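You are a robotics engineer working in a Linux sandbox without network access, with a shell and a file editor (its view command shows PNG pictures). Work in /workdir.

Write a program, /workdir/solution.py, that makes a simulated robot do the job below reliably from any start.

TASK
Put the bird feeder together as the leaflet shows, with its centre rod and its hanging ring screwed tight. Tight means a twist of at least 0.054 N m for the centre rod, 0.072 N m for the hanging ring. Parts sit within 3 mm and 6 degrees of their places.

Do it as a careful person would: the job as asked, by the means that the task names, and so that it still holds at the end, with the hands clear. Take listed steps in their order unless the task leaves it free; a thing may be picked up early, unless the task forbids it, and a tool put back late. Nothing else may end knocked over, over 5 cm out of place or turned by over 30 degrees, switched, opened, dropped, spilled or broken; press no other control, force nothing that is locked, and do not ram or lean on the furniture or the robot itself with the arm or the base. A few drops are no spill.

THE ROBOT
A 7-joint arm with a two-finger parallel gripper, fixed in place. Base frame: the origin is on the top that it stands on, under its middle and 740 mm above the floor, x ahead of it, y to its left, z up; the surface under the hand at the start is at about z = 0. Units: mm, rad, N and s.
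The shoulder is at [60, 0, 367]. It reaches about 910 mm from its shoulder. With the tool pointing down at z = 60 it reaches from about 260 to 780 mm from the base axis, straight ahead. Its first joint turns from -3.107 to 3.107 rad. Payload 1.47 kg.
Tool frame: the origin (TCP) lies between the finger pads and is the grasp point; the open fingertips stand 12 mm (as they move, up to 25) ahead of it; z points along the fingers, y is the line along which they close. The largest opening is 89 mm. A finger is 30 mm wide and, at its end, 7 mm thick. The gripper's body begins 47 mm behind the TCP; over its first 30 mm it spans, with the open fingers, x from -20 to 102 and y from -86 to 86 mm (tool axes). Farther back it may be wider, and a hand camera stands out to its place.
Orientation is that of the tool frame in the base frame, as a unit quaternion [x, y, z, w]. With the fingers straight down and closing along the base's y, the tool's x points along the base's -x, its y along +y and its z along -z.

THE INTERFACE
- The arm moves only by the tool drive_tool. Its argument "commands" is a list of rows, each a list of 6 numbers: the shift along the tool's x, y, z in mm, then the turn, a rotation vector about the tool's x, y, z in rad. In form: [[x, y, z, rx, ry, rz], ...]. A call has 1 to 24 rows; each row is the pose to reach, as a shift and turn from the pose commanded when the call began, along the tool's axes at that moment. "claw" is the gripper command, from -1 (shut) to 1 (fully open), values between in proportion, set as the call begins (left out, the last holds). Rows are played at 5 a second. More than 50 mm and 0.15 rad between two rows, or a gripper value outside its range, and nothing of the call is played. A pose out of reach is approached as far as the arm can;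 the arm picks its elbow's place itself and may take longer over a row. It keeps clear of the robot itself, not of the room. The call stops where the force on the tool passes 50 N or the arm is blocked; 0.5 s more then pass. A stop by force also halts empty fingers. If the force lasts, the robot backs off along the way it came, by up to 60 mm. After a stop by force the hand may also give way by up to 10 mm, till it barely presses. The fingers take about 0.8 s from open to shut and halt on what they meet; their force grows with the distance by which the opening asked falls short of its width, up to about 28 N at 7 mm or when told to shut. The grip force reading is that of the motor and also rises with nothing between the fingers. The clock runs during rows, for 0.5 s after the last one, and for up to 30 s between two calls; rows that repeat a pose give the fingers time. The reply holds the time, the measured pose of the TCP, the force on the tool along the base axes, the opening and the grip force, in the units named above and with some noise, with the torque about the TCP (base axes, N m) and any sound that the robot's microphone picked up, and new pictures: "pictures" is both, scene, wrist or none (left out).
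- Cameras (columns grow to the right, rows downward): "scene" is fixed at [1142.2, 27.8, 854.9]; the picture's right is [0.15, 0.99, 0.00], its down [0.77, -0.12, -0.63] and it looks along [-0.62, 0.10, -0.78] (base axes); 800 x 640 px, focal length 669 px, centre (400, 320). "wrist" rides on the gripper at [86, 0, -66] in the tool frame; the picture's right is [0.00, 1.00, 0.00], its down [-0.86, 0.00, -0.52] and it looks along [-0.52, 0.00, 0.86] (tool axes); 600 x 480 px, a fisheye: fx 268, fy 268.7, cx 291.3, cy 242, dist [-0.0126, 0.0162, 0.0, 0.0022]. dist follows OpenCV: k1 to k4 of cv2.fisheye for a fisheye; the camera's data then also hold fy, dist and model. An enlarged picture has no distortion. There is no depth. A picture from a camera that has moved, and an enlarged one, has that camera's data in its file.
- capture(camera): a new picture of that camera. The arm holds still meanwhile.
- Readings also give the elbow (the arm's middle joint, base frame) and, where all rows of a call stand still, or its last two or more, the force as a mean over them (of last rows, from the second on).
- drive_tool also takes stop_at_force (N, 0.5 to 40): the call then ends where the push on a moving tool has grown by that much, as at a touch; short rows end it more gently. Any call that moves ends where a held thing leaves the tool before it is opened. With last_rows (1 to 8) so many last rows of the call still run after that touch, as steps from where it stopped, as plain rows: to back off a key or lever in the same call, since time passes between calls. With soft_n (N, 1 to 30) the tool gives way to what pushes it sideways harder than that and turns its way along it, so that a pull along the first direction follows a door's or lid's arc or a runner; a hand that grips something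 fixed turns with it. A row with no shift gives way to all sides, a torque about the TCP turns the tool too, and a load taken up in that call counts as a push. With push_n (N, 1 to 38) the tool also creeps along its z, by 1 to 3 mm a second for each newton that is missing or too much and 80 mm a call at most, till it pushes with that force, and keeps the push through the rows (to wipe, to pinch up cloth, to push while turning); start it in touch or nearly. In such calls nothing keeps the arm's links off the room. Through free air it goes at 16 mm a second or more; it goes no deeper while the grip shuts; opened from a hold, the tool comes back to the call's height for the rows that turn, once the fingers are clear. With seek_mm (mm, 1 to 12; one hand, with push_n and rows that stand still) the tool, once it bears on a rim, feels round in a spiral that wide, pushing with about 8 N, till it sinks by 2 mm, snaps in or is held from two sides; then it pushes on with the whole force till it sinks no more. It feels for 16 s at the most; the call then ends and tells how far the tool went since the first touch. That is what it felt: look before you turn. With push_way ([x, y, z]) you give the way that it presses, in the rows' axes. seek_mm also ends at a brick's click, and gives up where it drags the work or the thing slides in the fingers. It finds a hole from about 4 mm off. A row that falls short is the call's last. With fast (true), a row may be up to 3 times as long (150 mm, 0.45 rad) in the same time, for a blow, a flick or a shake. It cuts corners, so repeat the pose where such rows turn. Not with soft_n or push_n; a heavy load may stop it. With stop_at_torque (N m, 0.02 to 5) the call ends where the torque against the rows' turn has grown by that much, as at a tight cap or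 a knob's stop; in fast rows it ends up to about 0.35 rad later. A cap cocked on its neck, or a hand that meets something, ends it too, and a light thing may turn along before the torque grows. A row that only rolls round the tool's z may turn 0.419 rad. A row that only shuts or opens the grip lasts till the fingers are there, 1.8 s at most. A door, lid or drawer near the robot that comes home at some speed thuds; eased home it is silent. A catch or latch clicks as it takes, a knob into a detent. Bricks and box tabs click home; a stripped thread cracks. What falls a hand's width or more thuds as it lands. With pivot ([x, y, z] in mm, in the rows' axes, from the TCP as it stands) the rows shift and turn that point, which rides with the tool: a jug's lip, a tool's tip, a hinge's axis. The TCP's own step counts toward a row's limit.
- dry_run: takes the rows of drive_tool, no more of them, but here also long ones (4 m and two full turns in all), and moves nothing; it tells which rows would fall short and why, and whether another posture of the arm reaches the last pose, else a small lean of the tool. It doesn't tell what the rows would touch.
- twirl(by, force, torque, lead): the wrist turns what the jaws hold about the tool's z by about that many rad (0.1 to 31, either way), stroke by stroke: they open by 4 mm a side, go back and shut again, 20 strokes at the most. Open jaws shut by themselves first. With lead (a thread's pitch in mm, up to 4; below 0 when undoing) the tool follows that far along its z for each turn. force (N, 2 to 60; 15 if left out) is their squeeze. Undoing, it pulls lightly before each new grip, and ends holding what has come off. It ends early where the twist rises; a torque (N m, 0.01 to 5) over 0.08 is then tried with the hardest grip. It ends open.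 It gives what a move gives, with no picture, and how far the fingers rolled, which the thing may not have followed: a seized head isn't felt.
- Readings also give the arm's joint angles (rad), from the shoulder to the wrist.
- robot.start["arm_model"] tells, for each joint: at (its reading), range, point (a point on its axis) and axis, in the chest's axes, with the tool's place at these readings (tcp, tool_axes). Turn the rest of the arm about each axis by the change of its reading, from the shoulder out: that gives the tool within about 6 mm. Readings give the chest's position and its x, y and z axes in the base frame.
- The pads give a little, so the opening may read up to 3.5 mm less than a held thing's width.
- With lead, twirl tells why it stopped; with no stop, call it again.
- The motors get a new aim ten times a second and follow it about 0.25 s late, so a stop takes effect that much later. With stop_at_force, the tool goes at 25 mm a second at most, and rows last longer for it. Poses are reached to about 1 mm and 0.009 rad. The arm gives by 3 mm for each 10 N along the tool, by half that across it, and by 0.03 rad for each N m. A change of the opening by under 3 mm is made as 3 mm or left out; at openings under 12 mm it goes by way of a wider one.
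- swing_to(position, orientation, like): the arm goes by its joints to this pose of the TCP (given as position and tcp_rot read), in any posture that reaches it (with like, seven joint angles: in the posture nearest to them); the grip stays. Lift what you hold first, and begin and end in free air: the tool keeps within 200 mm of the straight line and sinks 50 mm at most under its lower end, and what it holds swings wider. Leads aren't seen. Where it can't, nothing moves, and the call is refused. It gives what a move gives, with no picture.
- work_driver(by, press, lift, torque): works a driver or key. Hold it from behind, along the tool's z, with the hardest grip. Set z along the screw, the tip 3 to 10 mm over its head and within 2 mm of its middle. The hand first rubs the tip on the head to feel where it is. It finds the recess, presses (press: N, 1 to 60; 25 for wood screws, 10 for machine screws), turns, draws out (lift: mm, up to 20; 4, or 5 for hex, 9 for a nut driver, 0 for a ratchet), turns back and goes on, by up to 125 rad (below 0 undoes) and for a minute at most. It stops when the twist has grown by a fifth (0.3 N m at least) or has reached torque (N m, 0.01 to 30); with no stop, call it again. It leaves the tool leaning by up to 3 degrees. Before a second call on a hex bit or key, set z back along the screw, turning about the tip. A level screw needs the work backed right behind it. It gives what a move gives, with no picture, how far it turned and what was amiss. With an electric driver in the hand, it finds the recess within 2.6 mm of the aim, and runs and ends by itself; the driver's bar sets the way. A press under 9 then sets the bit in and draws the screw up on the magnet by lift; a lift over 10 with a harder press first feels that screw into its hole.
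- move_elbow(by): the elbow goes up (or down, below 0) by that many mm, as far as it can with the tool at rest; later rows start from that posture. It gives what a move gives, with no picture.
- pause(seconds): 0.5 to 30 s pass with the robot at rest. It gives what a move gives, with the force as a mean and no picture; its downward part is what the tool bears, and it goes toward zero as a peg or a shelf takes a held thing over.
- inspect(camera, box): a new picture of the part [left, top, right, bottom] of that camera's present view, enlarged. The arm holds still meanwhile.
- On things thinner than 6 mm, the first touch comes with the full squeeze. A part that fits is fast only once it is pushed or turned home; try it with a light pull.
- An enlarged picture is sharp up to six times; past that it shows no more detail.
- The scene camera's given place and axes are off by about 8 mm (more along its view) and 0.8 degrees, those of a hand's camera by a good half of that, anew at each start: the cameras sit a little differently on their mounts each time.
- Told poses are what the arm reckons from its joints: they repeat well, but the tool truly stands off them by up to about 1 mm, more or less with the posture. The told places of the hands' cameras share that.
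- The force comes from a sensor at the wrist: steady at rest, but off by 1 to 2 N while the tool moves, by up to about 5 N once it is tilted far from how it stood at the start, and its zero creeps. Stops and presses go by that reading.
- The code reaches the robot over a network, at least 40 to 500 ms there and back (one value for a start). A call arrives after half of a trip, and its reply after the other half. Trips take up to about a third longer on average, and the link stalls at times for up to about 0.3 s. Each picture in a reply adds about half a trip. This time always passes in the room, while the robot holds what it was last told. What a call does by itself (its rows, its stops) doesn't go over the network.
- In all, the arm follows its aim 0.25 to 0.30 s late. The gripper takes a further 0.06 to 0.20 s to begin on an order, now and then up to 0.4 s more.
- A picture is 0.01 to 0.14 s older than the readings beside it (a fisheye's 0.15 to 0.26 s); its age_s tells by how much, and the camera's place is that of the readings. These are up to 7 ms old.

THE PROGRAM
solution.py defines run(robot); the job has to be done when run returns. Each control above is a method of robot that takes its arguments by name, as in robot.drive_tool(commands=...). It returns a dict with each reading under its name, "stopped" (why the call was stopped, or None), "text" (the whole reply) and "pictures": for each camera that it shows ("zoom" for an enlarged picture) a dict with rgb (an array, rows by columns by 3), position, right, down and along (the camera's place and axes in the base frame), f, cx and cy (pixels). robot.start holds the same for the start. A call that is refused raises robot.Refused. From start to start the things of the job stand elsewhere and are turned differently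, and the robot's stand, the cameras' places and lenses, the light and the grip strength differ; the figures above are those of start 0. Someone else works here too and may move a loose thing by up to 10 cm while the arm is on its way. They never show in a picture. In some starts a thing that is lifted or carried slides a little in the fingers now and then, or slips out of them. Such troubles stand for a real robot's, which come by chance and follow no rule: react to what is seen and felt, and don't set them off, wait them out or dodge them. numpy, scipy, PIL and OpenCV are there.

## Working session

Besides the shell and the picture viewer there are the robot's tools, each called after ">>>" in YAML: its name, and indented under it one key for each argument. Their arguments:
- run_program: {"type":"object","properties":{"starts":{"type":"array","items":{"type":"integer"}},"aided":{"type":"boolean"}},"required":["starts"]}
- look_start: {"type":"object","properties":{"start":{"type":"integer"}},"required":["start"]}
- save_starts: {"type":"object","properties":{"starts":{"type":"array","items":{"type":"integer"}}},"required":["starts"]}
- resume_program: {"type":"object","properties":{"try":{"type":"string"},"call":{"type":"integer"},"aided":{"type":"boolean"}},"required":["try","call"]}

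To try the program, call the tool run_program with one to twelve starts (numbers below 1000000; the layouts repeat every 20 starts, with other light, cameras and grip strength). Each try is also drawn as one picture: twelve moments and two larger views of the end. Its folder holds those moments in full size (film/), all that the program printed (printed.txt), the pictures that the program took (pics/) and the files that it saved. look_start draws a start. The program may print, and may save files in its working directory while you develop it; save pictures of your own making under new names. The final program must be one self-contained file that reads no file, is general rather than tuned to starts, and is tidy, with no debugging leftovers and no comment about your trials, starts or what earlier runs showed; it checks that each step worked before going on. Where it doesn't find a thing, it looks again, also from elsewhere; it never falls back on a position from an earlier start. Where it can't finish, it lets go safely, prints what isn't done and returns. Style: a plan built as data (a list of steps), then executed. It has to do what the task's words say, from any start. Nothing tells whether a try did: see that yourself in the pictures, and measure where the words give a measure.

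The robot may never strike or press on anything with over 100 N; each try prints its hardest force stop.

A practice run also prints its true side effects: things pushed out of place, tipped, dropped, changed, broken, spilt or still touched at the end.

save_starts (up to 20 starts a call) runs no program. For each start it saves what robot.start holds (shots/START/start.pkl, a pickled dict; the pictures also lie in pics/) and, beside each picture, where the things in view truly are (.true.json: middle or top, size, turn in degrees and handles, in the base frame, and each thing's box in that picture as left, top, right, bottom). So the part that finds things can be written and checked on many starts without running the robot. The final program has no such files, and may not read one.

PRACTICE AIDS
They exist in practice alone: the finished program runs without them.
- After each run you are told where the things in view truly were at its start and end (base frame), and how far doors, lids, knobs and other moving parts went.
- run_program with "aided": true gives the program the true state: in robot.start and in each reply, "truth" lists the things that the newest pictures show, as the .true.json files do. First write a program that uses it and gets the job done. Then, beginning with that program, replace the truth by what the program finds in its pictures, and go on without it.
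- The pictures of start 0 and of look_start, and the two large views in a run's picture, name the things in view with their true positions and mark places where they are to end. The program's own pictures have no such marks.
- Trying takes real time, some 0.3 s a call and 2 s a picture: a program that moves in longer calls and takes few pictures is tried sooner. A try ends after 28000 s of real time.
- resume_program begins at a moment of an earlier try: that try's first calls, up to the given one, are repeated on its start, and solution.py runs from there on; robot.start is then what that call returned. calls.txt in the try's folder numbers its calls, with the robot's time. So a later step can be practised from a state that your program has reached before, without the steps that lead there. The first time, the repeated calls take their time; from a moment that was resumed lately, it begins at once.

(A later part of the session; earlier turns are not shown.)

```bash
cd /workdir && cat src/c_vision.py src/d_arm.py
```

```text
# ---------------------------------------------------------------- seeing

class View:
    """A picture with the pose of its camera (x right, y down, z ahead); tint is the table's colour in it."""

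    def __init__(self, picture, tool=None, mount=None, covers=(), tint=(-0.08, 0.08, 0)):
        self.rgb, self.tint = picture["rgb"], tint
        self.focal = np.array([picture["f"], picture.get("fy", picture["f"])])
        self.middle = np.array([picture["cx"], picture["cy"]])
        self.bend = picture.get("dist") if picture.get("model") == "fisheye" else None
        self.size = np.array(self.rgb.shape[1::-1])
        self.tool, self.covers = tool, list(covers)
        self.pose = told_pose(picture) if tool is None else tool @ mount
        self.tones = np.sqrt(self.rgb.astype(np.float32) + 4) * 16
        self.tones *= 170 / np.percentile(self.tones, 75)
        self.cache = {}
        self.open = self.inside(np.dstack(np.meshgrid(*map(np.arange, self.size)))).astype(np.float32)

    @property
    def eye(self):
        return self.pose[:3, 3]

    def pixels(self, local):
        """Picture places of points given in the camera's frame."""
        if self.bend is None:
            flat = local[..., :2] / np.maximum(local[..., 2:], 1e-3)
        else:
            out = norm(local[..., :2], axis=-1, keepdims=True) + 1e-9
            angle = np.arctan2(out, local[..., 2:])
            flat = local[..., :2] / out * angle * np.polyval([*self.bend[::-1], 1], angle ** 2)
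        return self.middle + self.focal * flat

    def project(self, points):
        return self.pixels((points - self.eye) @ self.pose[:3, :3])

    def inside(self, pixels, margin=4):
        within = ((pixels > margin) & (pixels < self.size - 1 - margin)).all(-1)
        if self.bend is not None:
            within &= norm(pixels - self.middle, axis=-1) < 1.07 * self.focal[0] - margin
        return within

    def scale(self, point):
        """Pixels to a millimetre at a point."""
        offset = point - self.eye
        return self.focal[0] / max(norm(offset) if self.bend is not None else offset @ self.pose[:3, 2], 1.0)

    def blurred(self, sigma):
        sigma = round(max(sigma, 0.8), 1)
        if sigma not in self.cache:
            self.cache[sigma] = cv2.GaussianBlur(self.tones, (0, 0), sigma)
        return self.cache[sigma]

    def colours(self):
        """Red and blue against green, and the brightness against the picture's, as logarithms."""
        logs = np.log(cv2.GaussianBlur(self.rgb.astype(np.float32), (0, 0), 1.0) + 6)
        green = logs[..., 1:2]
        return np.concatenate([logs[..., [0, 2]] - green, green - np.percentile(green, 65)], -1)

    def likeness(self, kind):
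        """From 0 to 1, how much each pixel has the colour of a kind of part."""
        if kind not in self.cache:
            middle, spread = COLOURS[kind]
            self.cache[kind] = np.exp(-0.5 * (((self.colours() - self.tint - middle) / spread) ** 2).sum(-1)).astype(np.float32)
        return self.cache[kind]

    def without(self, bodies):
        """A copy in which a search passes over the bodies."""
        view = copy.copy(self)
        view.open = self.open.copy()
        for body in (*self.covers, *bodies):
            for solid in body.shape.solids:
                local = carry(inv(self.pose) @ body.pose, solid.points)
                local = local[local[:, 2] > 0.3 * norm(local, axis=1)]
                if len(local) > 2 and solid.vertices[:, 2].max() > body.shape.floor:
                    hull = cv2.convexHull(self.pixels(local).round().astype(np.int32))
                    cv2.fillConvexPoly(view.open, hull, 0)
                    cv2.polylines(view.open, [hull], True, 0, 2)
        return view

    def sees(self, points, covers=()):
        seen = self.inside(self.project(points))
        for body in (*self.covers, *covers):
            if not body.shape.clear and seen.any():
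                seen[seen] = ~body.hides(points[seen], self.eye)
        return seen


def told_pose(picture):
    u, _, v = np.linalg.svd(np.array([picture["right"], picture["down"], picture["along"]]).T)
    return pose(picture["position"], u @ v)


def sample(image, pixels):
    """The image's values at any array of picture places."""
    flat = np.clip(pixels, -1e4, 1e4).reshape(-1, 2).astype(np.float32)
    grid = np.resize(flat, (len(flat) // 2048 + 1, 2048, 2))
    values = cv2.remap(image, grid, None, cv2.INTER_LINEAR, borderMode=cv2.BORDER_REPLICATE)
    return values.reshape(grid.shape[0] * 2048, -1)[:len(flat)].reshape(*pixels.shape[:-1], -1)


def visible_edges(body, view, covers, spacing=6.0):
    """The body's edge points that the view shows, with their normals in the picture."""
    eye = carry(inv(body.pose), view.eye)
    points, ways = body.shape.outline(eye, max(spacing / view.scale(body.centre), 0.8))
    shown = ~body.shape.hides(points, eye)
    points, ways = carry(body.pose, points[shown]), ways[shown] @ body.pose[:3, :3].T
    shown = view.sees(points, covers) & (abs((unit(points - view.eye) * ways).sum(1)) < 0.985)
    points, ways = points[shown], ways[shown]
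    course = unit(view.project(points + 0.1 * ways) - view.project(points))
    return points, course[:, ::-1] * (-1, 1)


@dataclass
class Match:
    """Edge points of a body and where one view shows edges next to them."""
    points: np.ndarray
    normals: np.ndarray
    pixels: np.ndarray
    weights: np.ndarray
    scale: float

    def misses(self, view, points):
        return ((view.project(points) - self.pixels) * self.normals).sum(-1) / self.scale


def match_edges(body, view, covers, window):
    points, normals = visible_edges(body, view, covers)
    scale = view.scale(body.centre)
    if not len(points):
        return Match(points, normals, normals, np.zeros(0), scale)
    pixels, reach = view.project(points), max(window * scale, 1.5)
    steps = np.arange(-reach - 1, reach + 1.01, 0.5)
    across = pixels[:, None] + steps[:, None] * normals[:, None]
    course = (normals[:, ::-1] * (1, -1))[:, None]
    profile = np.mean([sample(view.blurred(0.8), across + k * course) for k in (-2, 0, 2)], 0)
    slope, steps = norm(profile[:, 2:] - profile[:, :-2], axis=2), steps[1:-1]
    peaks = (slope[:, 1:-1] >= slope[:, 2:]) & (slope[:, 1:-1] >= slope[:, :-2])
    merit = peaks * np.sqrt(slope[:, 1:-1]) * np.exp(-0.85 * (steps[1:-1] / reach) ** 2)
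    best, rows = merit.argmax(1) + 1, np.arange(len(points))
    before, top, after = (slope[rows, best + k] for k in (-1, 0, 1))
    offset = steps[best] + np.clip(0.25 * (before - after) / np.minimum(before - 2 * top + after, -1e-6), -0.3, 0.3)
    weights = np.clip((top - 1.8) / 4, 0, 1) * (merit.max(1) > 0)
    return Match(points, normals, pixels + offset[:, None] * normals, weights, scale)


def borne_out(body, views, covers=(), within=0.6):
    """For each visible point of the body's outline, whether the picture has an edge there."""
    hits = []
    for view in views:
        match = match_edges(body, view, covers, 2 * within)
        near = abs(match.misses(view, match.points)) < max(within, 0.8 / match.scale)
        hits.append(np.minimum(2 * match.weights, 1) * near)
    return np.concatenate(hits)


def support(body, views, covers=(), within=0.6):
    """The share of the body's visible outline that the pictures bear out."""
    hits = borne_out(body, views, covers, within)
    return hits.sum() / max(len(hits), 25)


def fit_outlines(sightings, placed, size, windows, first=None):
    """Fits some numbers, each expected near 0 with a spread of 1, to edges in pictures.

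    sightings holds (shape, view, covers); placed(numbers) gives the pose of each shape.
    first holds the poses at which edges are sought the first time, if other than these.
    """
    change = np.zeros(size)
    for window in windows:
        poses, first = first or placed(change), None
        matches = [match_edges(Body(shape, at), view, covers, window) for (shape, view, covers), at in zip(sightings, poses)]
        points = [carry(inv(at), match.points) for at, match in zip(poses, matches)]
        trust = np.concatenate([match.weights * min(1.0, 40 / (len(match.points) + 1)) for match in matches]) / 0.2 ** 2
        if len(trust) < 6:
            break

        def misses(numbers):
            return np.concatenate([match.misses(view, carry(at, local)) for match, (_, view, _), at, local
                                   in zip(matches, sightings, placed(numbers), points)])

        for _ in range(4):
            miss = misses(change)
            slopes = np.array([(misses(change + 1e-3 * step) - miss) / 1e-3 for step in np.eye(size)]).T
            weights = trust / (1 + (miss / max(0.35 * window, np.median(abs(miss)))) ** 2)
            change -= np.linalg.solve(slopes.T * weights @ slopes + np.eye(size), slopes.T @ (weights * miss) + change)
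    return change


def nudge(numbers, freedom):
    change = numbers * np.array(freedom, float)
    return pose(change[:3], change[3:])


def refine(body, views, freedom, covers=(), axes=None, windows=(1.6, 1.1, 0.8, 0.6)):
    """The body, moved to fit the pictures.

    freedom holds the expected errors in three shifts and three turns along axes;
    these are the base frame's, at the body's middle, if left out.
    """
    axes = pose(body.centre) if axes is None else axes

    def placed(numbers):
        return [axes @ nudge(numbers, freedom) @ inv(axes) @ body.pose] * len(views)

    numbers = fit_outlines([(body.shape, view, covers) for view in views], placed, 6, windows)
    return Body(body.shape, placed(numbers)[0])


def refit(body, views, freedom, covers, reach, swing, axes=None):
    """The body fitted where it is, or after a search if that fits clearly better; and its support."""
    tries = [refine(start, views, freedom, covers, axes)
             for start in (body, search(body, views, reach, swing, covers, axes, 0.7))]
    near, far = (support(tried, views, covers) for tried in tries)
    return (tries[1], far) if far > near + 0.05 else (tries[0], near)


def contrast(body, views, covers, shifts, step):
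    """For each shift of the body, how strongly the pictures change across its outline."""
    total, count = np.zeros(len(shifts)), 0
    for view in views:
        reach = max(0.6 * step * view.scale(body.centre), 1.2)
        points, normals = visible_edges(body, view, covers, max(7.0, 2 * reach))
        if len(points):
            pixels, image = view.project(points + shifts[:, None]), view.blurred(0.45 * reach)
            change = norm(sample(image, pixels + reach * normals) - sample(image, pixels - reach * normals), axis=2)
            total += (change / (change + 14) * sample(view.open, pixels)[..., 0]).sum(1)
            count += len(points)
    return total / max(count, 20)


def grid(reach, step):
    count = int(np.ceil(reach / step - 1e-6))
    return np.arange(-count, count + 1) * step


def plane_grid(reach, step):
    x, y = np.meshgrid(grid(reach[0], step), grid(reach[1], step))
    return np.stack([x, y, 0 * x], -1)


def search(body, views, reach, swing=0.0, covers=(), axes=None, finest=1.0):
    """Slides and turns the body in the x-y plane of axes to where its outline shows best."""
    axes = pose(body.centre) if axes is None else axes
    step = max(finest, reach / 10, body.shape.radius * swing / 24)
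    while True:
        shifts, best = plane_grid((reach, reach), step).reshape(-1, 3) @ axes[:3, :3].T, (-1, None)
        for angle in grid(swing, 1.5 * step / body.shape.radius):
            turned = Body(body.shape, axes @ spin(angle) @ inv(axes) @ body.pose)
            scores = contrast(turned, views, covers, shifts, step)
            best = max(best, (scores.max(), shifted(turned.pose, shifts[scores.argmax()])), key=lambda b: b[0])
        axes = shifted(axes, carry(best[1], body.shape.centre) - body.centre)
        body = Body(body.shape, best[1])
        if step <= finest:
            return body
        reach, swing = 1.5 * step, min(swing, 2 * step / body.shape.radius)
        step = max(finest, step / 2.5)


def greenest_spot(views):
    """Where on the table the pictures show the largest patch of the base's green."""
    points, green = plane_grid((700, 900), 6.0) + (400, 0, 14), 0
    for view in views:
        pixels = view.project(points)
        green = green + sample(view.likeness("base"), pixels)[..., 0] * view.inside(pixels)
    green = cv2.GaussianBlur(green.astype(np.float32), (0, 0), 7.5)
    return points.reshape(-1, 3)[green.argmax()] * (1, 1, 0)


def colouring(body, views, kind, shifts=np.zeros((1, 3))):
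    """For each shift of the body, how much its inside has the colour of its kind in every picture."""
    points = carry(body.pose, body.shape.core) + shifts[:, None]
    shares = [sample(view.likeness(kind) * view.open, view.project(points))[..., 0].mean(1) for view in views]
    return np.mean(shares, 0)


def resting(kind, tilt, yaw, place):
    """A loose part tipped about its x axis, with its middle over a place on which it rests."""
    body = Body(SHAPES[kind], spin(yaw) @ pose(rotation=(tilt, 0, 0)))
    body.pose = shifted(body.pose, place - (*body.centre[:2], body.vertices[:, 2].min()))
    return body


def hunt(kind, views, middle, reach, tilt):
    """The likeliest places of a loose part within reach of a point, as (score, body)."""
    shape, step = SHAPES[kind], 4.0
    shifts, finds = plane_grid((reach, reach), step).reshape(-1, 3), []
    period = 2 * np.pi if tilt else 2 * np.pi / len(KINDS[kind].turns)
    for yaw in np.arange(0, period, min(1.6 * step / shape.radius, 0.5)):
        body = resting(kind, tilt, yaw, middle)
        colour = 0.15 + colouring(body, views, kind, shifts)
        near = np.argsort(-colour)[:len(shifts) // (1 if kind in ("pane", "rod") else 12)]
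        scores = colour[near] * contrast(body, views, (), shifts[near], step) ** 2
        finds += [(scores[k], Body(shape, shifted(body.pose, shifts[near[k]]))) for k in np.argsort(-scores)[:6]]
    chosen = []
    for score, body in sorted(finds, key=lambda find: -find[0]):
        if len(chosen) < 5 and not any(alike(body, other) for _, other in chosen):
            chosen.append((score, body))
    return chosen


def alike(a, b):
    return norm(a.centre - b.centre) < 0.5 * a.shape.radius and a.pose[:3, 2] @ b.pose[:3, 2] > 0.7


def lean_into_place(body, views, covers, reach):
    """Fits a part that may lie in any way: it is turned about one axis after another, and slid all ways each time."""
    for step, swing in ((reach / 4, 0.3), (reach / 7, 0.15), (0.7, 0.06)):
        shifts = np.array(list(itertools.product(grid(4 * step, step), repeat=3)))
        for axis in (UP, *around(UP, 4)[:2] @ turn((0, 0, heading(body.pose))).T):
            best = -1, None
            for angle in grid(swing, 1.3 * step / body.shape.radius):
                turned = Body(body.shape, pose(body.centre, angle * axis) @ pose(-body.centre) @ body.pose)
                scores = contrast(turned, views, covers, shifts, step) * (turned.vertices[:, 2].min() + shifts[:, 2] > -step)
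                best = max(best, (scores.max(), shifted(turned.pose, shifts[scores.argmax()])), key=lambda b: b[0])
            body = Body(body.shape, best[1])
    return refine(body, views, (1.5, 1.5, 1.5, 0.04, 0.04, 0.04), covers, windows=(1.2, 0.9, 0.7, 0.6))

# ---------------------------------------------------------------- the arm

LINK_RADIUS = 58.0
LINE, SWING = "line", "swing"
ROUGHLY_KNOWN = {"leaflet": 12.0, "stand": 1.5}
GUIDES = ("base", "rack", "tray")


class Joints:
    """The arm's model: where its tool and links stand at given joint angles."""

    def __init__(self, start):
        model = start["arm_model"]
        chest = pose(start["chest position"], np.array(start["chest axes"]).T)
        self.points = carry(chest, model["point"])
        self.axes = unit(np.array(model["axis"]) @ chest[:3, :3].T)
        self.tool = chest @ pose(model["tcp"], np.array(model["tool_axes"]).T)
        self.at = np.array(model["at"])
        self.low, self.high = np.array(model["range"]).T + [[0.08], [-0.08]]

    def forward(self, angles):
        """The tool's pose, and a point and the direction of each joint's axis."""
        rotation, shift, points, axes = np.eye(3), np.zeros(3), [], []
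        for point, axis, angle in zip(self.points, self.axes, angles - self.at):
            points.append(rotation @ point + shift)
            axes.append(rotation @ axis)
            rotation = rotation @ turn(axis * angle)
            shift = points[-1] - rotation @ point
        return pose(shift, rotation) @ self.tool, np.array(points), np.array(axes)

    def bearing(self, point):
        return np.arctan2(*(point - self.points[0])[1::-1])

    def wrist_turn(self, tool):
        """About how far the last joint stands from its middle at a tool pose."""
        level = turn(np.cross(tool[:3, 2], -UP)) @ tool[:3, :3]
        return wrap(self.bearing(carry(tool, (0, 0, -200))) - heading(level))

    def solve(self, tool):
        """Joint angles for a tool pose with the elbow and the forearm about upright, or None."""
        angles = np.array([self.bearing(carry(tool, (0, 0, -200))), 0, 0, 2.1, 0, 1.1, self.wrist_turn(tool)])
        upright = np.diag([0, 0, 0.02, 0, 0.012, 0, 0])
        for _ in range(25):
            now, points, axes = self.forward(angles)
            miss = np.r_[(tool - now)[:3, 3] / 300, cv2.Rodrigues(tool[:3, :3] @ now[:3, :3].T)[0][:, 0]]
            slopes = np.r_[np.cross(axes, now[:3, 3] - points).T / 300, axes.T, upright]
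            step = np.linalg.solve(slopes.T @ slopes + 1e-4 * np.eye(7), slopes.T @ np.r_[miss, -upright @ angles])
            if norm(miss) < 3e-3 and norm(step) < 0.03:
                return angles
            angles = np.clip(angles + step * min(1.0, 0.5 / norm(step)), self.low, self.high)
        return None

    def strain(self, angles):
        """How awkward a posture is: near a joint's end, stretched out or twisted."""
        room = np.minimum(angles - self.low, self.high - angles)
        return np.maximum(0.45 - room, 0).sum() + max(0.75 - angles[3], 0) + 0.1 * (angles[2] ** 2 + angles[4] ** 2)

    def links(self, angles):
        """Points along the middle of the arm, from the shoulder to the wrist."""
        tool, points, _ = self.forward(angles)
        chain = [points[1], points[2], points[3], points[5], carry(tool, (0, 0, -245)), carry(tool, (0, 0, -170))]
        return np.vstack([along(a, b, 30) for a, b in zip(chain, chain[1:])])


def between(start, goal, share):
    """The pose at a share of the straight way from start to goal."""
    return start @ pose(share * carry(inv(start), goal[:3, 3]), share * turn_of(inv(start) @ goal))


def distance(a, b):
    """How unlike two poses are, with a turn counted 100 mm out from its axis."""
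    return apart(a, b) + 100 * norm(turn_of(inv(a) @ b))


def backed(tool, length):
    return tool @ pose((0, 0, -length))


class Arm:
    """Moves the arm, works the fingers and takes pictures. held is the part in the fingers, in the tool's frame."""

    def __init__(self, robot):
        self.robot = robot
        self.joints = Joints(robot.start)
        self.held = None
        self.read(robot.start)
        self.mount = inv(self.tool) @ told_pose(robot.start["pictures"]["wrist"])
        self.lens = View(robot.start["pictures"]["wrist"])
        self.tint = self.lens.tint

    def read(self, reply, way=()):
        """Takes in a reply. Rows count from the commanded pose, the aim: it is kept track of along their way."""
        self.tool = pose(reply["position"], Rotation.from_quat(reply["tcp_rot"]).as_matrix())
        if reply["stopped"]:
            way = [between(a, b, share) for a, b in zip(way, way[1:]) for share in np.linspace(0, 1, 21)]
            way = sorted(way, key=lambda at: -distance(at, self.tool))
        close = way and distance(way[-1], self.tool) < 6
        self.aim = between(way[-1], self.tool, 0.15) if close else self.tool
        self.angles = np.array(reply["joint angles"])
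        self.opening = reply["finger_gap"]
        self.force, self.moment = np.array(reply["ft_force"]), np.array(reply["moment"])
        self.stopped = reply["stopped"]
        if self.held and self.opening < 1.2:
            self.held, place = None, self.load.centre
            raise Trouble("the part slipped out of the fingers", place)
        return reply

    @property
    def hand(self):
        return Body(hand_shape(round(self.opening), camera=False), self.tool)

    @property
    def load(self):
        """The part in the fingers, where it is now."""
        return Body(self.held.shape, self.tool @ self.held.pose)

    def drive(self, rows, **options):
        rows = [[float(value) for value in row] for row in rows]
        way = [self.aim] + [self.aim @ pose(row[:3], row[3:]) for row in rows]
        return self.read(self.robot.drive_tool(commands=rows, **options), way)

    def line(self, goal, stride=35.0, rest=1, **options):
        """Goes straight to a pose; tells whether it got there without a stop."""
        while True:
            change = inv(self.aim) @ goal
            row = np.r_[change[:3, 3], turn_of(change)]
            count = int(max(norm(row[:3]) / stride, norm(row[3:]) / 0.13)) + 1
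            shares = np.minimum(np.arange(1, count + rest + 1) / count, 1)[:24]
            self.drive(np.outer(shares, row), **options)
            if self.stopped or shares[-1] == 1:
                return not self.stopped

    def path(self, poses, **options):
        changes = [inv(self.aim) @ at for at in poses]
        self.drive([np.r_[change[:3, 3], turn_of(change)] for change in changes], **options)

    def roll(self, angle, position, stride, **options):
        """Turns the tool about its own z on the way to a position, and rests there."""
        count = int(abs(angle) / stride) + 1
        shares = np.minimum(np.arange(1, count + 3) / count, 1)
        self.drive(np.outer(shares, np.r_[carry(inv(self.aim), position), 0, 0, angle]), **options)

    def rest(self):
        """Lets the arm come to rest, so that its readings hold for a picture."""
        self.drive([np.zeros(6)])

    def swing(self, goal, angles):
        orientation = Rotation.from_matrix(goal[:3, :3]).as_quat()
        self.read(self.robot.swing_to(position=goal[:3, 3].tolist(), orientation=orientation.tolist(), like=angles.tolist()), [goal])

    def fingers(self, opening):
        self.drive([np.zeros(6)] * 2, claw=float(np.clip(2 * opening / WIDEST - 1, -1, 1)))

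    def look(self, points, margin):
        """A picture of the hand camera, enlarged around some points."""
        lens, local = self.lens, carry(inv(self.tool @ self.mount), points)
        pixels = lens.pixels(local)
        half = np.clip(np.ptp(pixels, axis=0).max() / 2 + margin * lens.focal[0] / norm(local.mean(0)), 30, 190)
        middle = np.clip((pixels.min(0) + pixels.max(0)) / 2, half, lens.size - half)
        box = np.r_[middle - half, middle + half].astype(int).tolist()
        picture = self.robot.inspect(camera="wrist", box=box)["pictures"]["zoom"]
        return View(picture, self.tool, self.mount, [self.hand], self.tint)


class Space:
    """What stands on the table, and the ways that keep clear of it."""

    def __init__(self, arm):
        self.arm, self.joints = arm, arm.joints
        self.things = {name: Body(SHAPES[name], np.eye(4)) for name in ("stand", "mast")}

    def others(self, *names):
        return [body for name, body in self.things.items() if name not in names]

    def bearer(self, point):
        """The name of the base or the tray that lies under a point, if any."""
        low = (point * (1, 1, 0) + 2 * UP)[None]
        return next((name for name in GUIDES if self.things[name].distance(low)[0] < 0), None)

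    def floor_at(self, point):
        bearer = self.bearer(point)
        return SHAPES[bearer].floor if bearer else 0.0

    def move(self, guide, place):
        """Notes a new place of the base or a tray, and so of all that stands on it."""
        change = level(place) @ inv(self.things[guide].pose)
        for body in [body for body in self.others("stand", "mast", "leaflet") if self.bearer(body.centre) == guide]:
            body.pose = change @ body.pose

    def clear(self, body, margin, skip=()):
        """Whether a body keeps a margin from the table and the things, and more from the leaflet."""
        if body.vertices[:, 2].min() < min(margin, 10):
            return False
        for name, other in self.things.items():
            need = margin + ROUGHLY_KNOWN.get(name, 0)
            if name not in skip and gap_between(body, other, need) < need:
                return False
        return True

    def vacant(self, kind, place, name):
        """Whether no part, the named one aside, is in the way of one of that kind at a pose."""
        body = Body(SHAPES[kind], place)
        return all(gap_between(body, other, 0) > -1.5 for other in self.others(name, *GUIDES))

    def links_clear(self, angles, margin):
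        links = self.joints.links(angles)
        tall = [body for name, body in self.things.items() if name in ("leaflet", "mast", "rod 1")]
        return min([links[:, 2].min()] + [body.distance(links).min() for body in tall]) > LINK_RADIUS + margin

    def hand_clear(self, tool, opening, margin):
        """Whether the hand and its load are clear of everything at a pose."""
        held = self.arm.held
        bodies = [Body(hand_shape(round(opening)), tool)] + ([Body(held.shape, tool @ held.pose)] if held else [])
        return all(self.clear(body, margin) for body in bodies)

    def free(self, tool, angles, opening, margin):
        return self.links_clear(angles, min(margin, 15)) and self.hand_clear(tool, opening, margin)

    def leg(self, start, angles, goal):
        """How the arm can go from one pose to another: (manner, goal, its angles), or None."""
        ends = self.joints.solve(goal)
        if ends is None:
            return None
        straight = abs(ends - angles).max() < 0.7 and abs(angles[2]) < 0.35
        length = max(apart(start, goal), 200 * abs(ends - angles).max())
        for share in np.linspace(0, 1, int(length / 18) + 2)[1:]:
            now = angles + share * (ends - angles)
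            tool = between(start, goal, share) if straight else self.joints.forward(now)[0]
            margin = np.clip(0.25 * length * min(share, 1 - share), 3, 12 if straight else 30)
            if not self.free(tool, now, self.arm.opening, margin):
                return None
        return LINE if straight else SWING, goal, ends

    def routes(self, goal):
        """Clear ways to a pose, as lists of legs: the lowest and most direct first."""
        start, known = self.arm.tool, {}

        def exits(tool):
            lifts = [(h, raised(tool, h)) for h in (0, 50, 110, 180, 260)]
            return lifts + [(h + 30, backed(tool, h)) for h in (70, 150) if tool[2, 2] > -0.98]

        middles = [(0, None)] + [(cost + 150, tool) for cost, tool in self.waypoints(start, goal)]
        ways = itertools.product(enumerate(exits(start)), enumerate(middles), enumerate(exits(goal)))
        for way in sorted(ways, key=lambda way: sum(cost for _, (cost, _) in way)):
            stops = [((k, index), tool) for k, (index, (_, tool)) in enumerate(way) if index] + [("goal", goal)]
            legs, name, tool, angles = [], "start", start, self.arm.angles
            for next_name, next_tool in stops:
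                if (name, next_name) not in known:
                    known[name, next_name] = self.leg(tool, angles, next_tool)
                if known[name, next_name] is None:
                    break
                legs.append(known[name, next_name])
                name, (_, tool, angles) = next_name, legs[-1]
            else:
                yield legs

    def waypoints(self, start, goal):
        """Poses high over the middle of the work, with the hand pointing down."""
        middle = self.things["base"].centre if "base" in self.things else start[:3, 3]
        bearing = self.joints.bearing(middle)
        yaw = bearing - (self.joints.wrist_turn(start) + self.joints.wrist_turn(goal)) / 2
        place = self.joints.points[0][:2] + 420 * np.array([np.cos(bearing), np.sin(bearing)])
        return [(z - 350, pose((*place, z), pointing_down(yaw))) for z in (350, 430, 520)]

    def travel(self, goal):
        """Goes through free air to a pose; where the robot refuses a swing, it tries another way."""
        for refusals in range(4):
            legs = next(itertools.islice(self.routes(goal), 3 * refusals, None), None)
            if legs is None:
                break
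            try:
                for manner, tool, angles in legs:
                    self.arm.swing(tool, angles) if manner == SWING else self.arm.line(tool, 45)
                    if self.arm.stopped or apart(self.arm.tool, tool) > 8:
                        raise Trouble(f"the arm stopped on its way: {self.arm.stopped}")
                return
            except self.arm.robot.Refused:
                dbg("swing refused", xyz(tool), angles)
                continue
        raise Trouble("there is no clear way for the arm")
```

```bash
cd /workdir && cat src/e_sight.py src/f_planner.py
```

```text
# ---------------------------------------------------------------- finding the things

# Where to look first for the things around the feeder base: in its frame, and how far around.
AROUND_BASE = {"rack": ((220, -90, 0), 90), "tray": ((-260, -20, 0), 90), "leaflet": ((0, 200, 0), 130)}

# How far a fit may be expected to shift and turn a thing.
FLAT = (3, 3, 0.2, 0.001, 0.001, 0.03)
SLIGHT = (1.5, 1.5, 0.5, 0.001, 0.001, 0.012)
SEATED = (0.6, 0.6, 0.6, 0.008, 0.008, 0.015)
IN_PADS = (1.5, 1.5, 0.25, 0.012, 0.012, 0.03)


def kind_of(name):
    return name.split()[0]


class Sight:
    """Looks for the things and keeps their places up to date. feeder names the parts that are in place."""

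    def __init__(self, arm, space):
        self.arm, self.space, self.things = arm, space, space.things
        self.feeder = ["base"]

    def viewpoint(self, point, distance, side, pitch, earlier):
        """A free tool pose from which the hand camera faces a point, apart from earlier views."""
        joints, eye, ahead = self.arm.joints, self.arm.mount[:3, 3], self.arm.mount[:3, 2]
        options = itertools.product(np.arange(-2.0, 2.01, 0.25), (-0.3, 0, 0.25, 0.5, 0.75, 1.0), (1.0, 1.3, 1.7))
        screens = [self.things[name] for name in ("leaflet", "stand")]
        for turned, tilt, scale in sorted(options, key=lambda o: abs(o[0] - side) + 1.5 * abs(o[1] - pitch) + 2 * o[2]):
            axes = pointing_down(joints.bearing(point) + turned, tilt)
            tool = pose(point - axes @ (eye + scale * distance * ahead), axes)
            if any(unit(point - view.eye) @ axes @ ahead > np.cos(0.42) for view in earlier):
                continue
            angles = joints.solve(tool)
            if (angles is not None and joints.strain(angles) < 0.25
                    and not any(body.hides(point[None], carry(tool, eye))[0] for body in screens)
                    and self.space.free(tool, angles, WIDEST, 25)):
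                return tool
        raise Trouble("no viewpoint is in reach")

    def views(self, points, distance, margin, sides=(1.0, -1.0), pitch=0.25):
        """Pictures of some points from several sides."""
        views, middle = [], (points.min(0) + points.max(0)) / 2
        for side in sides if self.arm.angles[6] * sides[0] < 0 else sides[::-1]:
            self.space.travel(self.viewpoint(middle, distance, side, pitch, views))
            self.arm.rest()
            views.append(self.arm.look(points, margin))
        return views

    def covers(self, *names):
        """All that may hide the named things."""
        return self.space.others(*names) + ([self.arm.load] if self.arm.held else [])

    def shows(self, name, body, views):
        """How well the pictures bear out a part's outline and colour, from 0 to 1."""
        colour = colouring(body, views, kind_of(name))[0]
        return support(body, views, self.covers(name)) * min(0.4 + 2 * colour, 1)

    # The first look round

    def sketch(self):
        """Places the base, the trays and the leaflet roughly, from the fixed camera."""
        arm, shoulder = self.arm, pose(self.arm.joints.points[0])
        arm.line(raised(arm.tool, max(420 - arm.tool[2, 3], 0)))
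        for swing in (0, 0.5, -1.0):
            if swing:
                self.space.travel(shoulder @ spin(swing) @ inv(shoulder) @ arm.tool)
            views = [View(arm.robot.capture(camera="scene")["pictures"]["scene"], covers=[arm.hand])]
            base = search(Body(SHAPES["base"], pose(greenest_spot(views))), views, 25, np.pi / 4, finest=2)
            guesses = [{name: search(Body(SHAPES[name], base.pose @ spin(side) @ pose(place)), views, reach, 0.25, finest=3)
                        for name, (place, reach) in AROUND_BASE.items()} for side in QUARTERS]
            found = max(guesses, key=lambda guess: sum(support(body, views, within=2) for body in guess.values()))
            if min(support(body, views, within=2) for body in (base, found["rack"], found["tray"])) > 0.5:
                self.things.update(found, base=base)
                for kind, holders in HOLDERS.items():
                    for number, holder in enumerate(holders, 1):
                        self.things[f"{kind} {number}"] = Body(SHAPES[kind], found["rack"].pose @ holder)
                return views[0]
        raise Trouble("the feeder base and the trays were not found")

    def calibrate(self):
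        """Finds how the hand camera really sits, from pictures of the base all around.

        The base's x is taken away from the robot, so that the panes that are hardest to reach come first.
        """
        base, mount, views, apparent = self.things["base"], self.arm.mount, [], []
        way = -1 if self.arm.angles[6] > 0 else 1
        for side, pitch, reach in ((1.9, 0, 45), (0.7, 0.5, 20), (-0.5, 0, 20), (-1.9, 0, 20)):
            views += self.views(base.vertices, 230, reach, [way * side], pitch)
            base = refine(search(base, views[-1:], reach, 0.08), views[-1:], (5, 5, 5, 0.01, 0.01, 0.03), windows=(3, 2, 1))
            if support(base, views[-1:]) < 0.4:
                raise Trouble("the feeder base is not where it was seen")
            apparent.append(base.pose)
            base = Body(base.shape, level(base.pose))

        def unpack(numbers):
            return mount @ nudge(numbers[:6], (6,) * 3 + (0.01,) * 3), base.pose @ nudge(numbers[6:], (9, 9, 0.15, 0, 0, 0.03))

        def placed(numbers):
            camera, place = unpack(numbers)
            return [view.pose @ inv(view.tool @ camera) @ place for view in views]

        numbers = fit_outlines([(base.shape, view, ()) for view in views], placed, 12, (1.0, 1.5, 1.0, 0.8), apparent)
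        dbg("calibrated", np.array([support(Body(base.shape, at), [view], within=0.9) for at, view in zip(placed(numbers), views)]), xyz(unpack(numbers)[1]))
        if min(support(Body(base.shape, at), [view], within=0.9) for at, view in zip(placed(numbers), views)) < 0.4:
            raise Trouble("the pictures of the feeder base do not agree")
        self.arm.mount, place = unpack(numbers)
        table = sample(views[1].colours(), views[1].project(base.centre + 108 * around(UP, 60)))
        self.arm.tint = np.median(table, 0) * (1, 1, 0)
        shift = (place - self.things["base"].pose)[:3, 3] * (1, 1, 0)
        for body in self.space.others("stand", "mast", "base"):
            body.pose = shifted(body.pose, shift)
        outward = self.arm.joints.bearing(place[:3, 3])
        self.things["base"].pose = level(place) @ spin(min(QUARTERS, key=lambda side: abs(wrap(heading(place) + side - outward))))

    def align(self, view):
        """Corrects the fixed camera's pose by the known things, then places the leaflet with it."""
        known = [self.things[name] for name in GUIDES]
        seen = [search(body, [view], 45, 0.06, finest=2).pose for body in known]
        axes = view.pose

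        def placed(numbers):
            return [axes @ nudge(numbers, (8, 8, 12, 0.014, 0.014, 0.014)) @ inv(axes) @ body.pose for body in known]

        numbers = fit_outlines([(body.shape, view, ()) for body in known], placed, 6, (3, 3, 2), seen)
        view.pose = known[0].pose @ inv(placed(numbers)[0]) @ axes
        self.things["leaflet"] = search(self.things["leaflet"], [view], 35, 0.08, finest=2)

    def survey(self):
        """Finds the base, the trays, the leaflet and the parts."""
        scene = self.sketch()
        self.calibrate()
        for tray in ("rack", "tray"):
            views = self.relocate(tray, 30)
            names = [step.name for step in PLAN[::-1] if (kind_of(step.name) in HOLDERS) == (tray == "rack")]
            lost = [name for name in names if name not in self.things or self.near(name, self.things[name].pose, views)[0] < 0.58]
            dbg("survey", tray, xyz(self.things[tray].pose), "lost", lost)
            for name in lost:
                self.things.pop(name, None)
            for name in lost:
                self.spot(name, views, self.things[tray].centre, 230)
        self.align(scene)

    # The base and the trays

    def members(self, guide):
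        return self.feeder if guide == "base" else [guide]

    def whole(self, guide):
        """The feeder as far as it is built, or a tray, as one body."""
        return Body(Group([self.things[name] for name in self.members(guide)]), self.things[guide].pose)

    def follow(self, guide, views):
        """The pose in which the feeder or a tray appears in pictures, or None if it is not about where it was."""
        body, covers = self.whole(guide), self.covers(*self.members(guide))
        if len(borne_out(body, views, covers)) < 30:
            return body.pose
        seen, shown = refit(body, views, SLIGHT, covers, 6, 0.05)
        dbg("follow", guide, "%.2f" % shown, (xyz(seen.pose) - xyz(body.pose))[:4])
        if shown < 0.42:
            return None
        self.space.move(guide, seen.pose)
        return seen.pose

    def relocate(self, guide, reach=110.0):
        """Looks for the feeder or a tray from two sides; returns the pictures."""
        for reach in (reach, 130):
            body = self.whole(guide)
            views = self.views(body.vertices, 370, max(reach, 60))
            seen = refine(search(body, views, reach, reach / 300), views, FLAT)
            dbg("relocate", guide, "%.2f" % support(seen, views, within=1.2), xyz(seen.pose))
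            if support(seen, views, within=1.2) > 0.5:
                self.space.move(guide, seen.pose)
                return views
        raise Trouble(f"the {guide} was not found")

    # The parts

    def near(self, name, place, views):
        """How well a part shows very near a pose, and the part as it is seen there."""
        body = refine(Body(SHAPES[kind_of(name)], place), views, SEATED, self.covers(name))
        return self.shows(name, body, views), body

    def above(self, name, place, views, reach):
        """The same for a part that may not have sunk all the way down to the pose."""
        lifts = np.outer(np.arange(2, reach), UP)
        scores = contrast(Body(SHAPES[kind_of(name)], place), views, self.covers(name), lifts, 1.0)
        down, up = (self.near(name, at, views) for at in (place, shifted(place, lifts[scores.argmax()])))
        dbg("above", name, "%.2f" % down[0], (down[1].pose - place)[:3, 3], "%.2f" % up[0], (up[1].pose - place)[2, 3].round(1))
        return up if up[0] > down[0] + 0.12 else down

    def fit_loose(self, name, body, views, reach):
        """How well a loose part shows, and the part: standing on the floor under it, or else leaning."""
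        covers = self.covers(name)
        leaning = lean_into_place(body, views, covers, reach)
        best = self.shows(name, leaning, views) - 0.08, leaning
        if lean(body.pose) < 0.3:
            standing = Body(body.shape, level(body.pose, self.space.floor_at(body.centre)))
            standing = refine(search(standing, views, reach, 0.25, covers), views, FLAT, covers)
            standing.pose = level(standing.pose, self.space.floor_at(standing.centre))
            best = max(best, (self.shows(name, standing, views), standing), key=lambda find: find[0])
        return self.shows(name, best[1], views), best[1]

    def spot(self, name, views, middle, reach, finds=()):
        """Searches pictures for a part whose place isn't known; tells whether it was found."""
        kind, bare = kind_of(name), [view.without(self.covers(name)) for view in views]
        best = max([(0, None), *finds], key=lambda find: find[0])
        for tilt in KINDS[kind].tilts:
            if best[0] < (0.62 if tilt and kind not in HOLDERS else 0.8):
                for _, body in hunt(kind, bare, middle * (1, 1, 0) + 3 * UP, reach, rad(tilt))[:3]:
                    if best[0] < 0.8:
                        best = max(best, self.fit_loose(name, body, bare, 9), key=lambda find: find[0])
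        dbg("spot", name, "%.2f" % best[0], best[1] and xyz(best[1].pose))
        if best[0] > 0.5:
            self.things[name] = best[1]
        return best[0] > 0.5

    def find(self, step, place):
        """Looks for a part around a place, then all over the work: in its seat, in a holder or loose."""
        name, kind = step.name, kind_of(step.name)
        middles = sorted((self.things[guide].centre for guide in GUIDES), key=lambda middle: norm(middle - place))
        for middle in (place, *middles):
            middle = middle * (1, 1, 0) + 20 * UP
            views = self.views(middle + 180 * around(UP, 8), 370, 20)
            for guide in GUIDES:
                if norm(self.things[guide].centre - middle) < 220 and self.follow(guide, views) is None:
                    self.relocate(guide)
            seat = self.things["base"].pose @ step.seat
            turns = np.arange(0, np.pi, 0.2) if kind == "ring" else [0]
            finds = [self.above(name, seat @ spin(angle), views, step.mouth - seat[2, 3]) for angle in turns]
            finds += [self.near(name, self.things["rack"].pose @ holder, views) for holder in HOLDERS.get(kind, ())
                      if self.space.vacant(kind, self.things["rack"].pose @ holder, name)]
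            if self.spot(name, views, middle, 210, [find for find in finds if find[0] > 0.58]):
                return
        raise Trouble("the part was not found")

    def keep(self, name, shown, body, complaint):
        """Notes a part's place if it shows well enough there, and else forgets it."""
        if shown < 0.42:
            raise Trouble(complaint, self.things.pop(name).centre)
        self.things[name] = body

    def study(self, name):
        """Measures a part that lies or leans, from two sides and close by."""
        body = self.things[name]
        shown, seen = self.fit_loose(name, body, self.views(body.vertices, 220, 25), 7)
        dbg("study", name, "%.2f" % shown, xyz(seen.pose), (seen.centre - body.centre))
        self.keep(name, shown, seen, "the part is not where it was seen")

    def confirm(self, name):
        """Measures a part from where the hand hovers over it."""
        body = self.things[name]
        views = [self.arm.look(body.vertices, 14)]
        seen, _ = refit(body, views, FLAT, self.covers(name), 5, 0.06)
        dbg("confirm", name, "%.2f" % self.shows(name, seen, views), (xyz(seen.pose) - xyz(body.pose))[:4])
        self.keep(name, self.shows(name, seen, views), seen, "the part is not where it was seen")

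    def check(self, name, guide, seat, reach):
        """Looks whether a part that was let go stands at a pose in the guide's frame, or above it."""
        views = [self.arm.look(self.things[name].vertices, 20), self.arm.look(self.whole(guide).vertices, 10)]
        frame = self.follow(guide, views)
        if frame is None:
            views = self.relocate(guide)
            frame = self.things[guide].pose
        shown, seen = self.above(name, frame @ seat, views, reach)
        seen.pose = self.things[guide].pose @ inv(frame) @ seen.pose
        self.keep(name, shown, seen, "the part does not show in its place")

    def measure_load(self, views):
        """Measures how the part sits in the fingers; tells whether it shows there."""
        load, covers = self.arm.load, self.space.others()
        pads = self.arm.tool @ pose((0, 0, fingertip(self.arm.opening) - 6), (np.pi / 2, 0, 0))
        seen, shown = refit(load, views, IN_PADS, covers, 10, 0.2, pads)
        if shown < 0.45:
            seen, shown = refit(load, views, IN_PADS, covers, 25, 1.0, pads)
        dbg("load %.2f" % shown, (inv(pads) @ seen.pose @ inv(load.pose) @ pads)[:3, 3], np.degrees(turn_of(inv(pads) @ seen.pose @ inv(load.pose) @ pads)))
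        if shown > 0.35:
            self.arm.held = Body(load.shape, inv(self.arm.tool) @ seen.pose)
        return shown > 0.35

    def review(self):
        """Looks at the finished feeder from three sides; names the parts that do not show in their places."""
        views = self.views(self.whole("base").vertices, 330, 15, (1.7, 0.0, -1.7), 0.5)
        if self.follow("base", views) is None:
            return list(self.feeder)
        hits = {name: borne_out(self.things[name], views, self.covers(name), 1.5) for name in self.feeder}
        dbg("review", {name: (len(hit), round(hit.mean(), 2) if len(hit) else 0) for name, hit in hits.items()})
        return [name for name, hit in hits.items() if len(hit) > 30 and hit.mean() < 0.3]

# ---------------------------------------------------------------- choosing grips and places

HOVER = 62.0
WRIST_LIMIT = 2.6


@dataclass(eq=False)
class Place:
    """Where a part is let go: a pose in the frame of its guide, if any, entered from a height above it.

    drop tells how far the part then still slides down by itself.
    """
    guide: str
    seat: np.ndarray
    entry: float
    final: bool = False
    drop: float = 0.0


@dataclass
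class Move:
    """A way to move a part: its grip, its pose at the start, and its pose at the place in the guide's frame."""
    grip: Grip
    start: np.ndarray
    place: Place
    seat: np.ndarray


class Planner:
    """Chooses grips that are in reach and clear of everything, both where a part is and where it goes."""

    def __init__(self, space):
        self.space, self.joints, self.things = space, space.joints, space.things
        self.failed = []

    def frame(self, place):
        return self.things[place.guide].pose if place.guide else np.eye(4)

    def effort(self, name, part, grip, lift):
        """The cost of having the hand on a part at a pose, of shifting it by lift, and of leaving it."""
        tool, wide = part @ grip.tool, grip.opening
        if tool[2, 2] > -0.45 or abs(self.joints.wrist_turn(tool)) > WRIST_LIMIT:
            return np.inf
        checks = [(tool, wide, 0.7), (shifted(tool, lift), grip.width, 3), (backed(tool, HOVER), wide, 5), (tool, grip.width, 0.7)]
        checks += [(shifted(tool, length * unit(lift)), grip.width, 2) for length in np.arange(12, norm(lift), 20)]
        checks += [(backed(tool, d), wide, 2) for d in (15, 35)]
        if not all(self.space.clear(Body(hand_shape(round(opening)), at), margin, [name]) for at, opening, margin in checks):
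            return np.inf
        postures = [self.joints.solve(at) for at, _, _ in checks[:3]]
        if any(angles is None or not self.space.links_clear(angles, 5) for angles in postures) or np.ptp(postures, axis=0).max() > 0.9:
            return np.inf
        hand = Body(hand_shape(round(wide)), tool)
        room = min(gap_between(hand, other, 6) for other in self.space.others(name, *GUIDES))
        distrust = sum(distance(tool, other) < 20 for other in self.failed)
        return 3 * max(map(self.joints.strain, postures)) + 0.15 * (6 - room) + 2 * distrust

    def cheapest(self, name, part, grip, lift):
        """The best of the turns that leave the part the same: its cost, and the part's pose so turned."""
        options = [part @ symmetry for symmetry in KINDS[kind_of(name)].symmetries]
        costs = [0.1 * self.joints.wrist_turn(option @ grip.tool) ** 2 for option in options]
        best = np.inf, part
        for k in np.argsort(costs):
            if costs[k] < best[0] - 0.05:
                best = min(best, (costs[k] + self.effort(name, options[k], grip, lift), options[k]), key=lambda b: b[0])
        return best

    def lift(self, name):
        """The shift that frees a part from what it stands in: upward, or outward from under the robot's stand."""
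        body, way = self.things[name], UP
        if gap_between(Body(body.shape, raised(body.pose, 50)), self.things["stand"], 8) < 8:
            way = unit(body.centre * (1, 1, 0)) + 0.3 * UP
        lifts = [length * way for length in range(15, 190, 10)]
        return next((lift for lift in lifts if self.space.clear(Body(body.shape, shifted(body.pose, lift)), 7, [name])), lifts[1])

    def spots(self, name, tilt, yaws):
        """Free places on the table or on a tray, in easy reach, where a part can rest at a tilt."""
        corners = np.array([self.things[guide].centre[:2] for guide in ("rack", "tray")])
        corners = np.r_[corners, carry(self.things["leaflet"].pose, [(-200, 0, 0), (200, 0, 0)])[:, :2]]
        sides = ConvexHull(corners).equations
        points = (plane_grid((500, 500), 35) + self.things["base"].centre * (1, 1, 0)).reshape(-1, 3)
        points = [point for point in points if (sides @ (*point[:2], 1)).max() < 40 and self.space.bearer(point) != "base"]
        spots = []
        for point in sorted(points, key=lambda point: abs(norm((point - self.joints.points[0])[:2]) - 450)):
            if len(spots) < 4 * len(yaws) and all(norm(point - spot.seat[:3, 3]) > 80 for spot in spots):
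                bodies = [resting(kind_of(name), tilt, yaw, point + self.space.floor_at(point) * UP) for yaw in yaws]
                if all(self.space.clear(Body(body.shape, raised(body.pose, 6)), 5.5, [name])
                       and self.space.clear(Body(body.shape, raised(body.pose, 30)), 28, [name, *GUIDES]) for body in bodies):
                    spots += [Place(None, body.pose, 2) for body in bodies]
        return spots

    def places(self, step, tier):
        """Where a part may go: first its seat, then places to stand it for a new grip, then places to lay it."""
        name, kind = step.name, kind_of(step.name)
        entry, tilts = step.mouth - step.seat[2, 3], rad(KINDS[kind].tilts)
        if tier == 0:
            return [Place("base", raised(step.seat, step.thread), entry - step.thread, final=True)]
        if tier == 2:
            return self.spots(name, tilts[1], np.arange(8) * np.pi / 4) if len(tilts) > 1 else []
        if kind not in HOLDERS:
            return self.spots(name, 0, np.arange(0, KINDS[kind].turns[1], np.pi / 4))
        holders = [Place("rack", holder, HOLDER_DEPTH[kind]) for holder in HOLDERS[kind]]
        holders += [Place("base", later.seat, entry) for later in PLAN[PLAN.index(step) + 1:] if kind_of(later.name) == kind]
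        holders = [place for place in holders if self.space.vacant(kind, self.frame(place) @ place.seat, name)]
        if kind == "perch":
            return [Place(place.guide, raised(place.seat, 6), place.entry - 6, drop=6) for place in self.places(step, 0) + holders]
        return holders

    def choose(self, step, in_hand=None, direct=True):
        """The first move of the shortest chain that takes a part to its seat, or None.

        in_hand is the grip if the part is held already. Unless direct, the seat is not the first stop.
        """
        name, grips = step.name, sorted(KINDS[kind_of(step.name)].grips, key=lambda grip: grip.cost)
        places, lift = functools.cache(functools.partial(self.places, step)), None if in_hand else self.lift(name)

        @functools.cache
        def hold(place, grip):
            if place:
                return self.cheapest(name, self.frame(place) @ place.seat, grip, (place.entry + 20) * UP)
            return (0, None) if in_hand else self.cheapest(name, self.things[name].pose, grip, lift)

        def link(origin, place, usable):
            best = np.inf, None
            for grip in usable:
                if grip.cost < best[0] and grip.cost + hold(origin, grip)[0] < best[0]:
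                    (taking, start), (leaving, seat) = hold(origin, grip), hold(place, grip)
                    if grip.cost + taking + leaving < best[0]:
                        best = grip.cost + taking + leaving, Move(grip, start, place, inv(self.frame(place)) @ seat)
            return best[1]

        def onward(origin, tiers, usable):
            for tier in tiers:
                for place in places(tier):
                    move = link(origin, place, usable)
                    if move and (tier == 0 or onward(place, range(tier), grips)):
                        return move
            return None

        return onward(None, range(0 if direct else 1, 3), [in_hand] if in_hand else grips)
```

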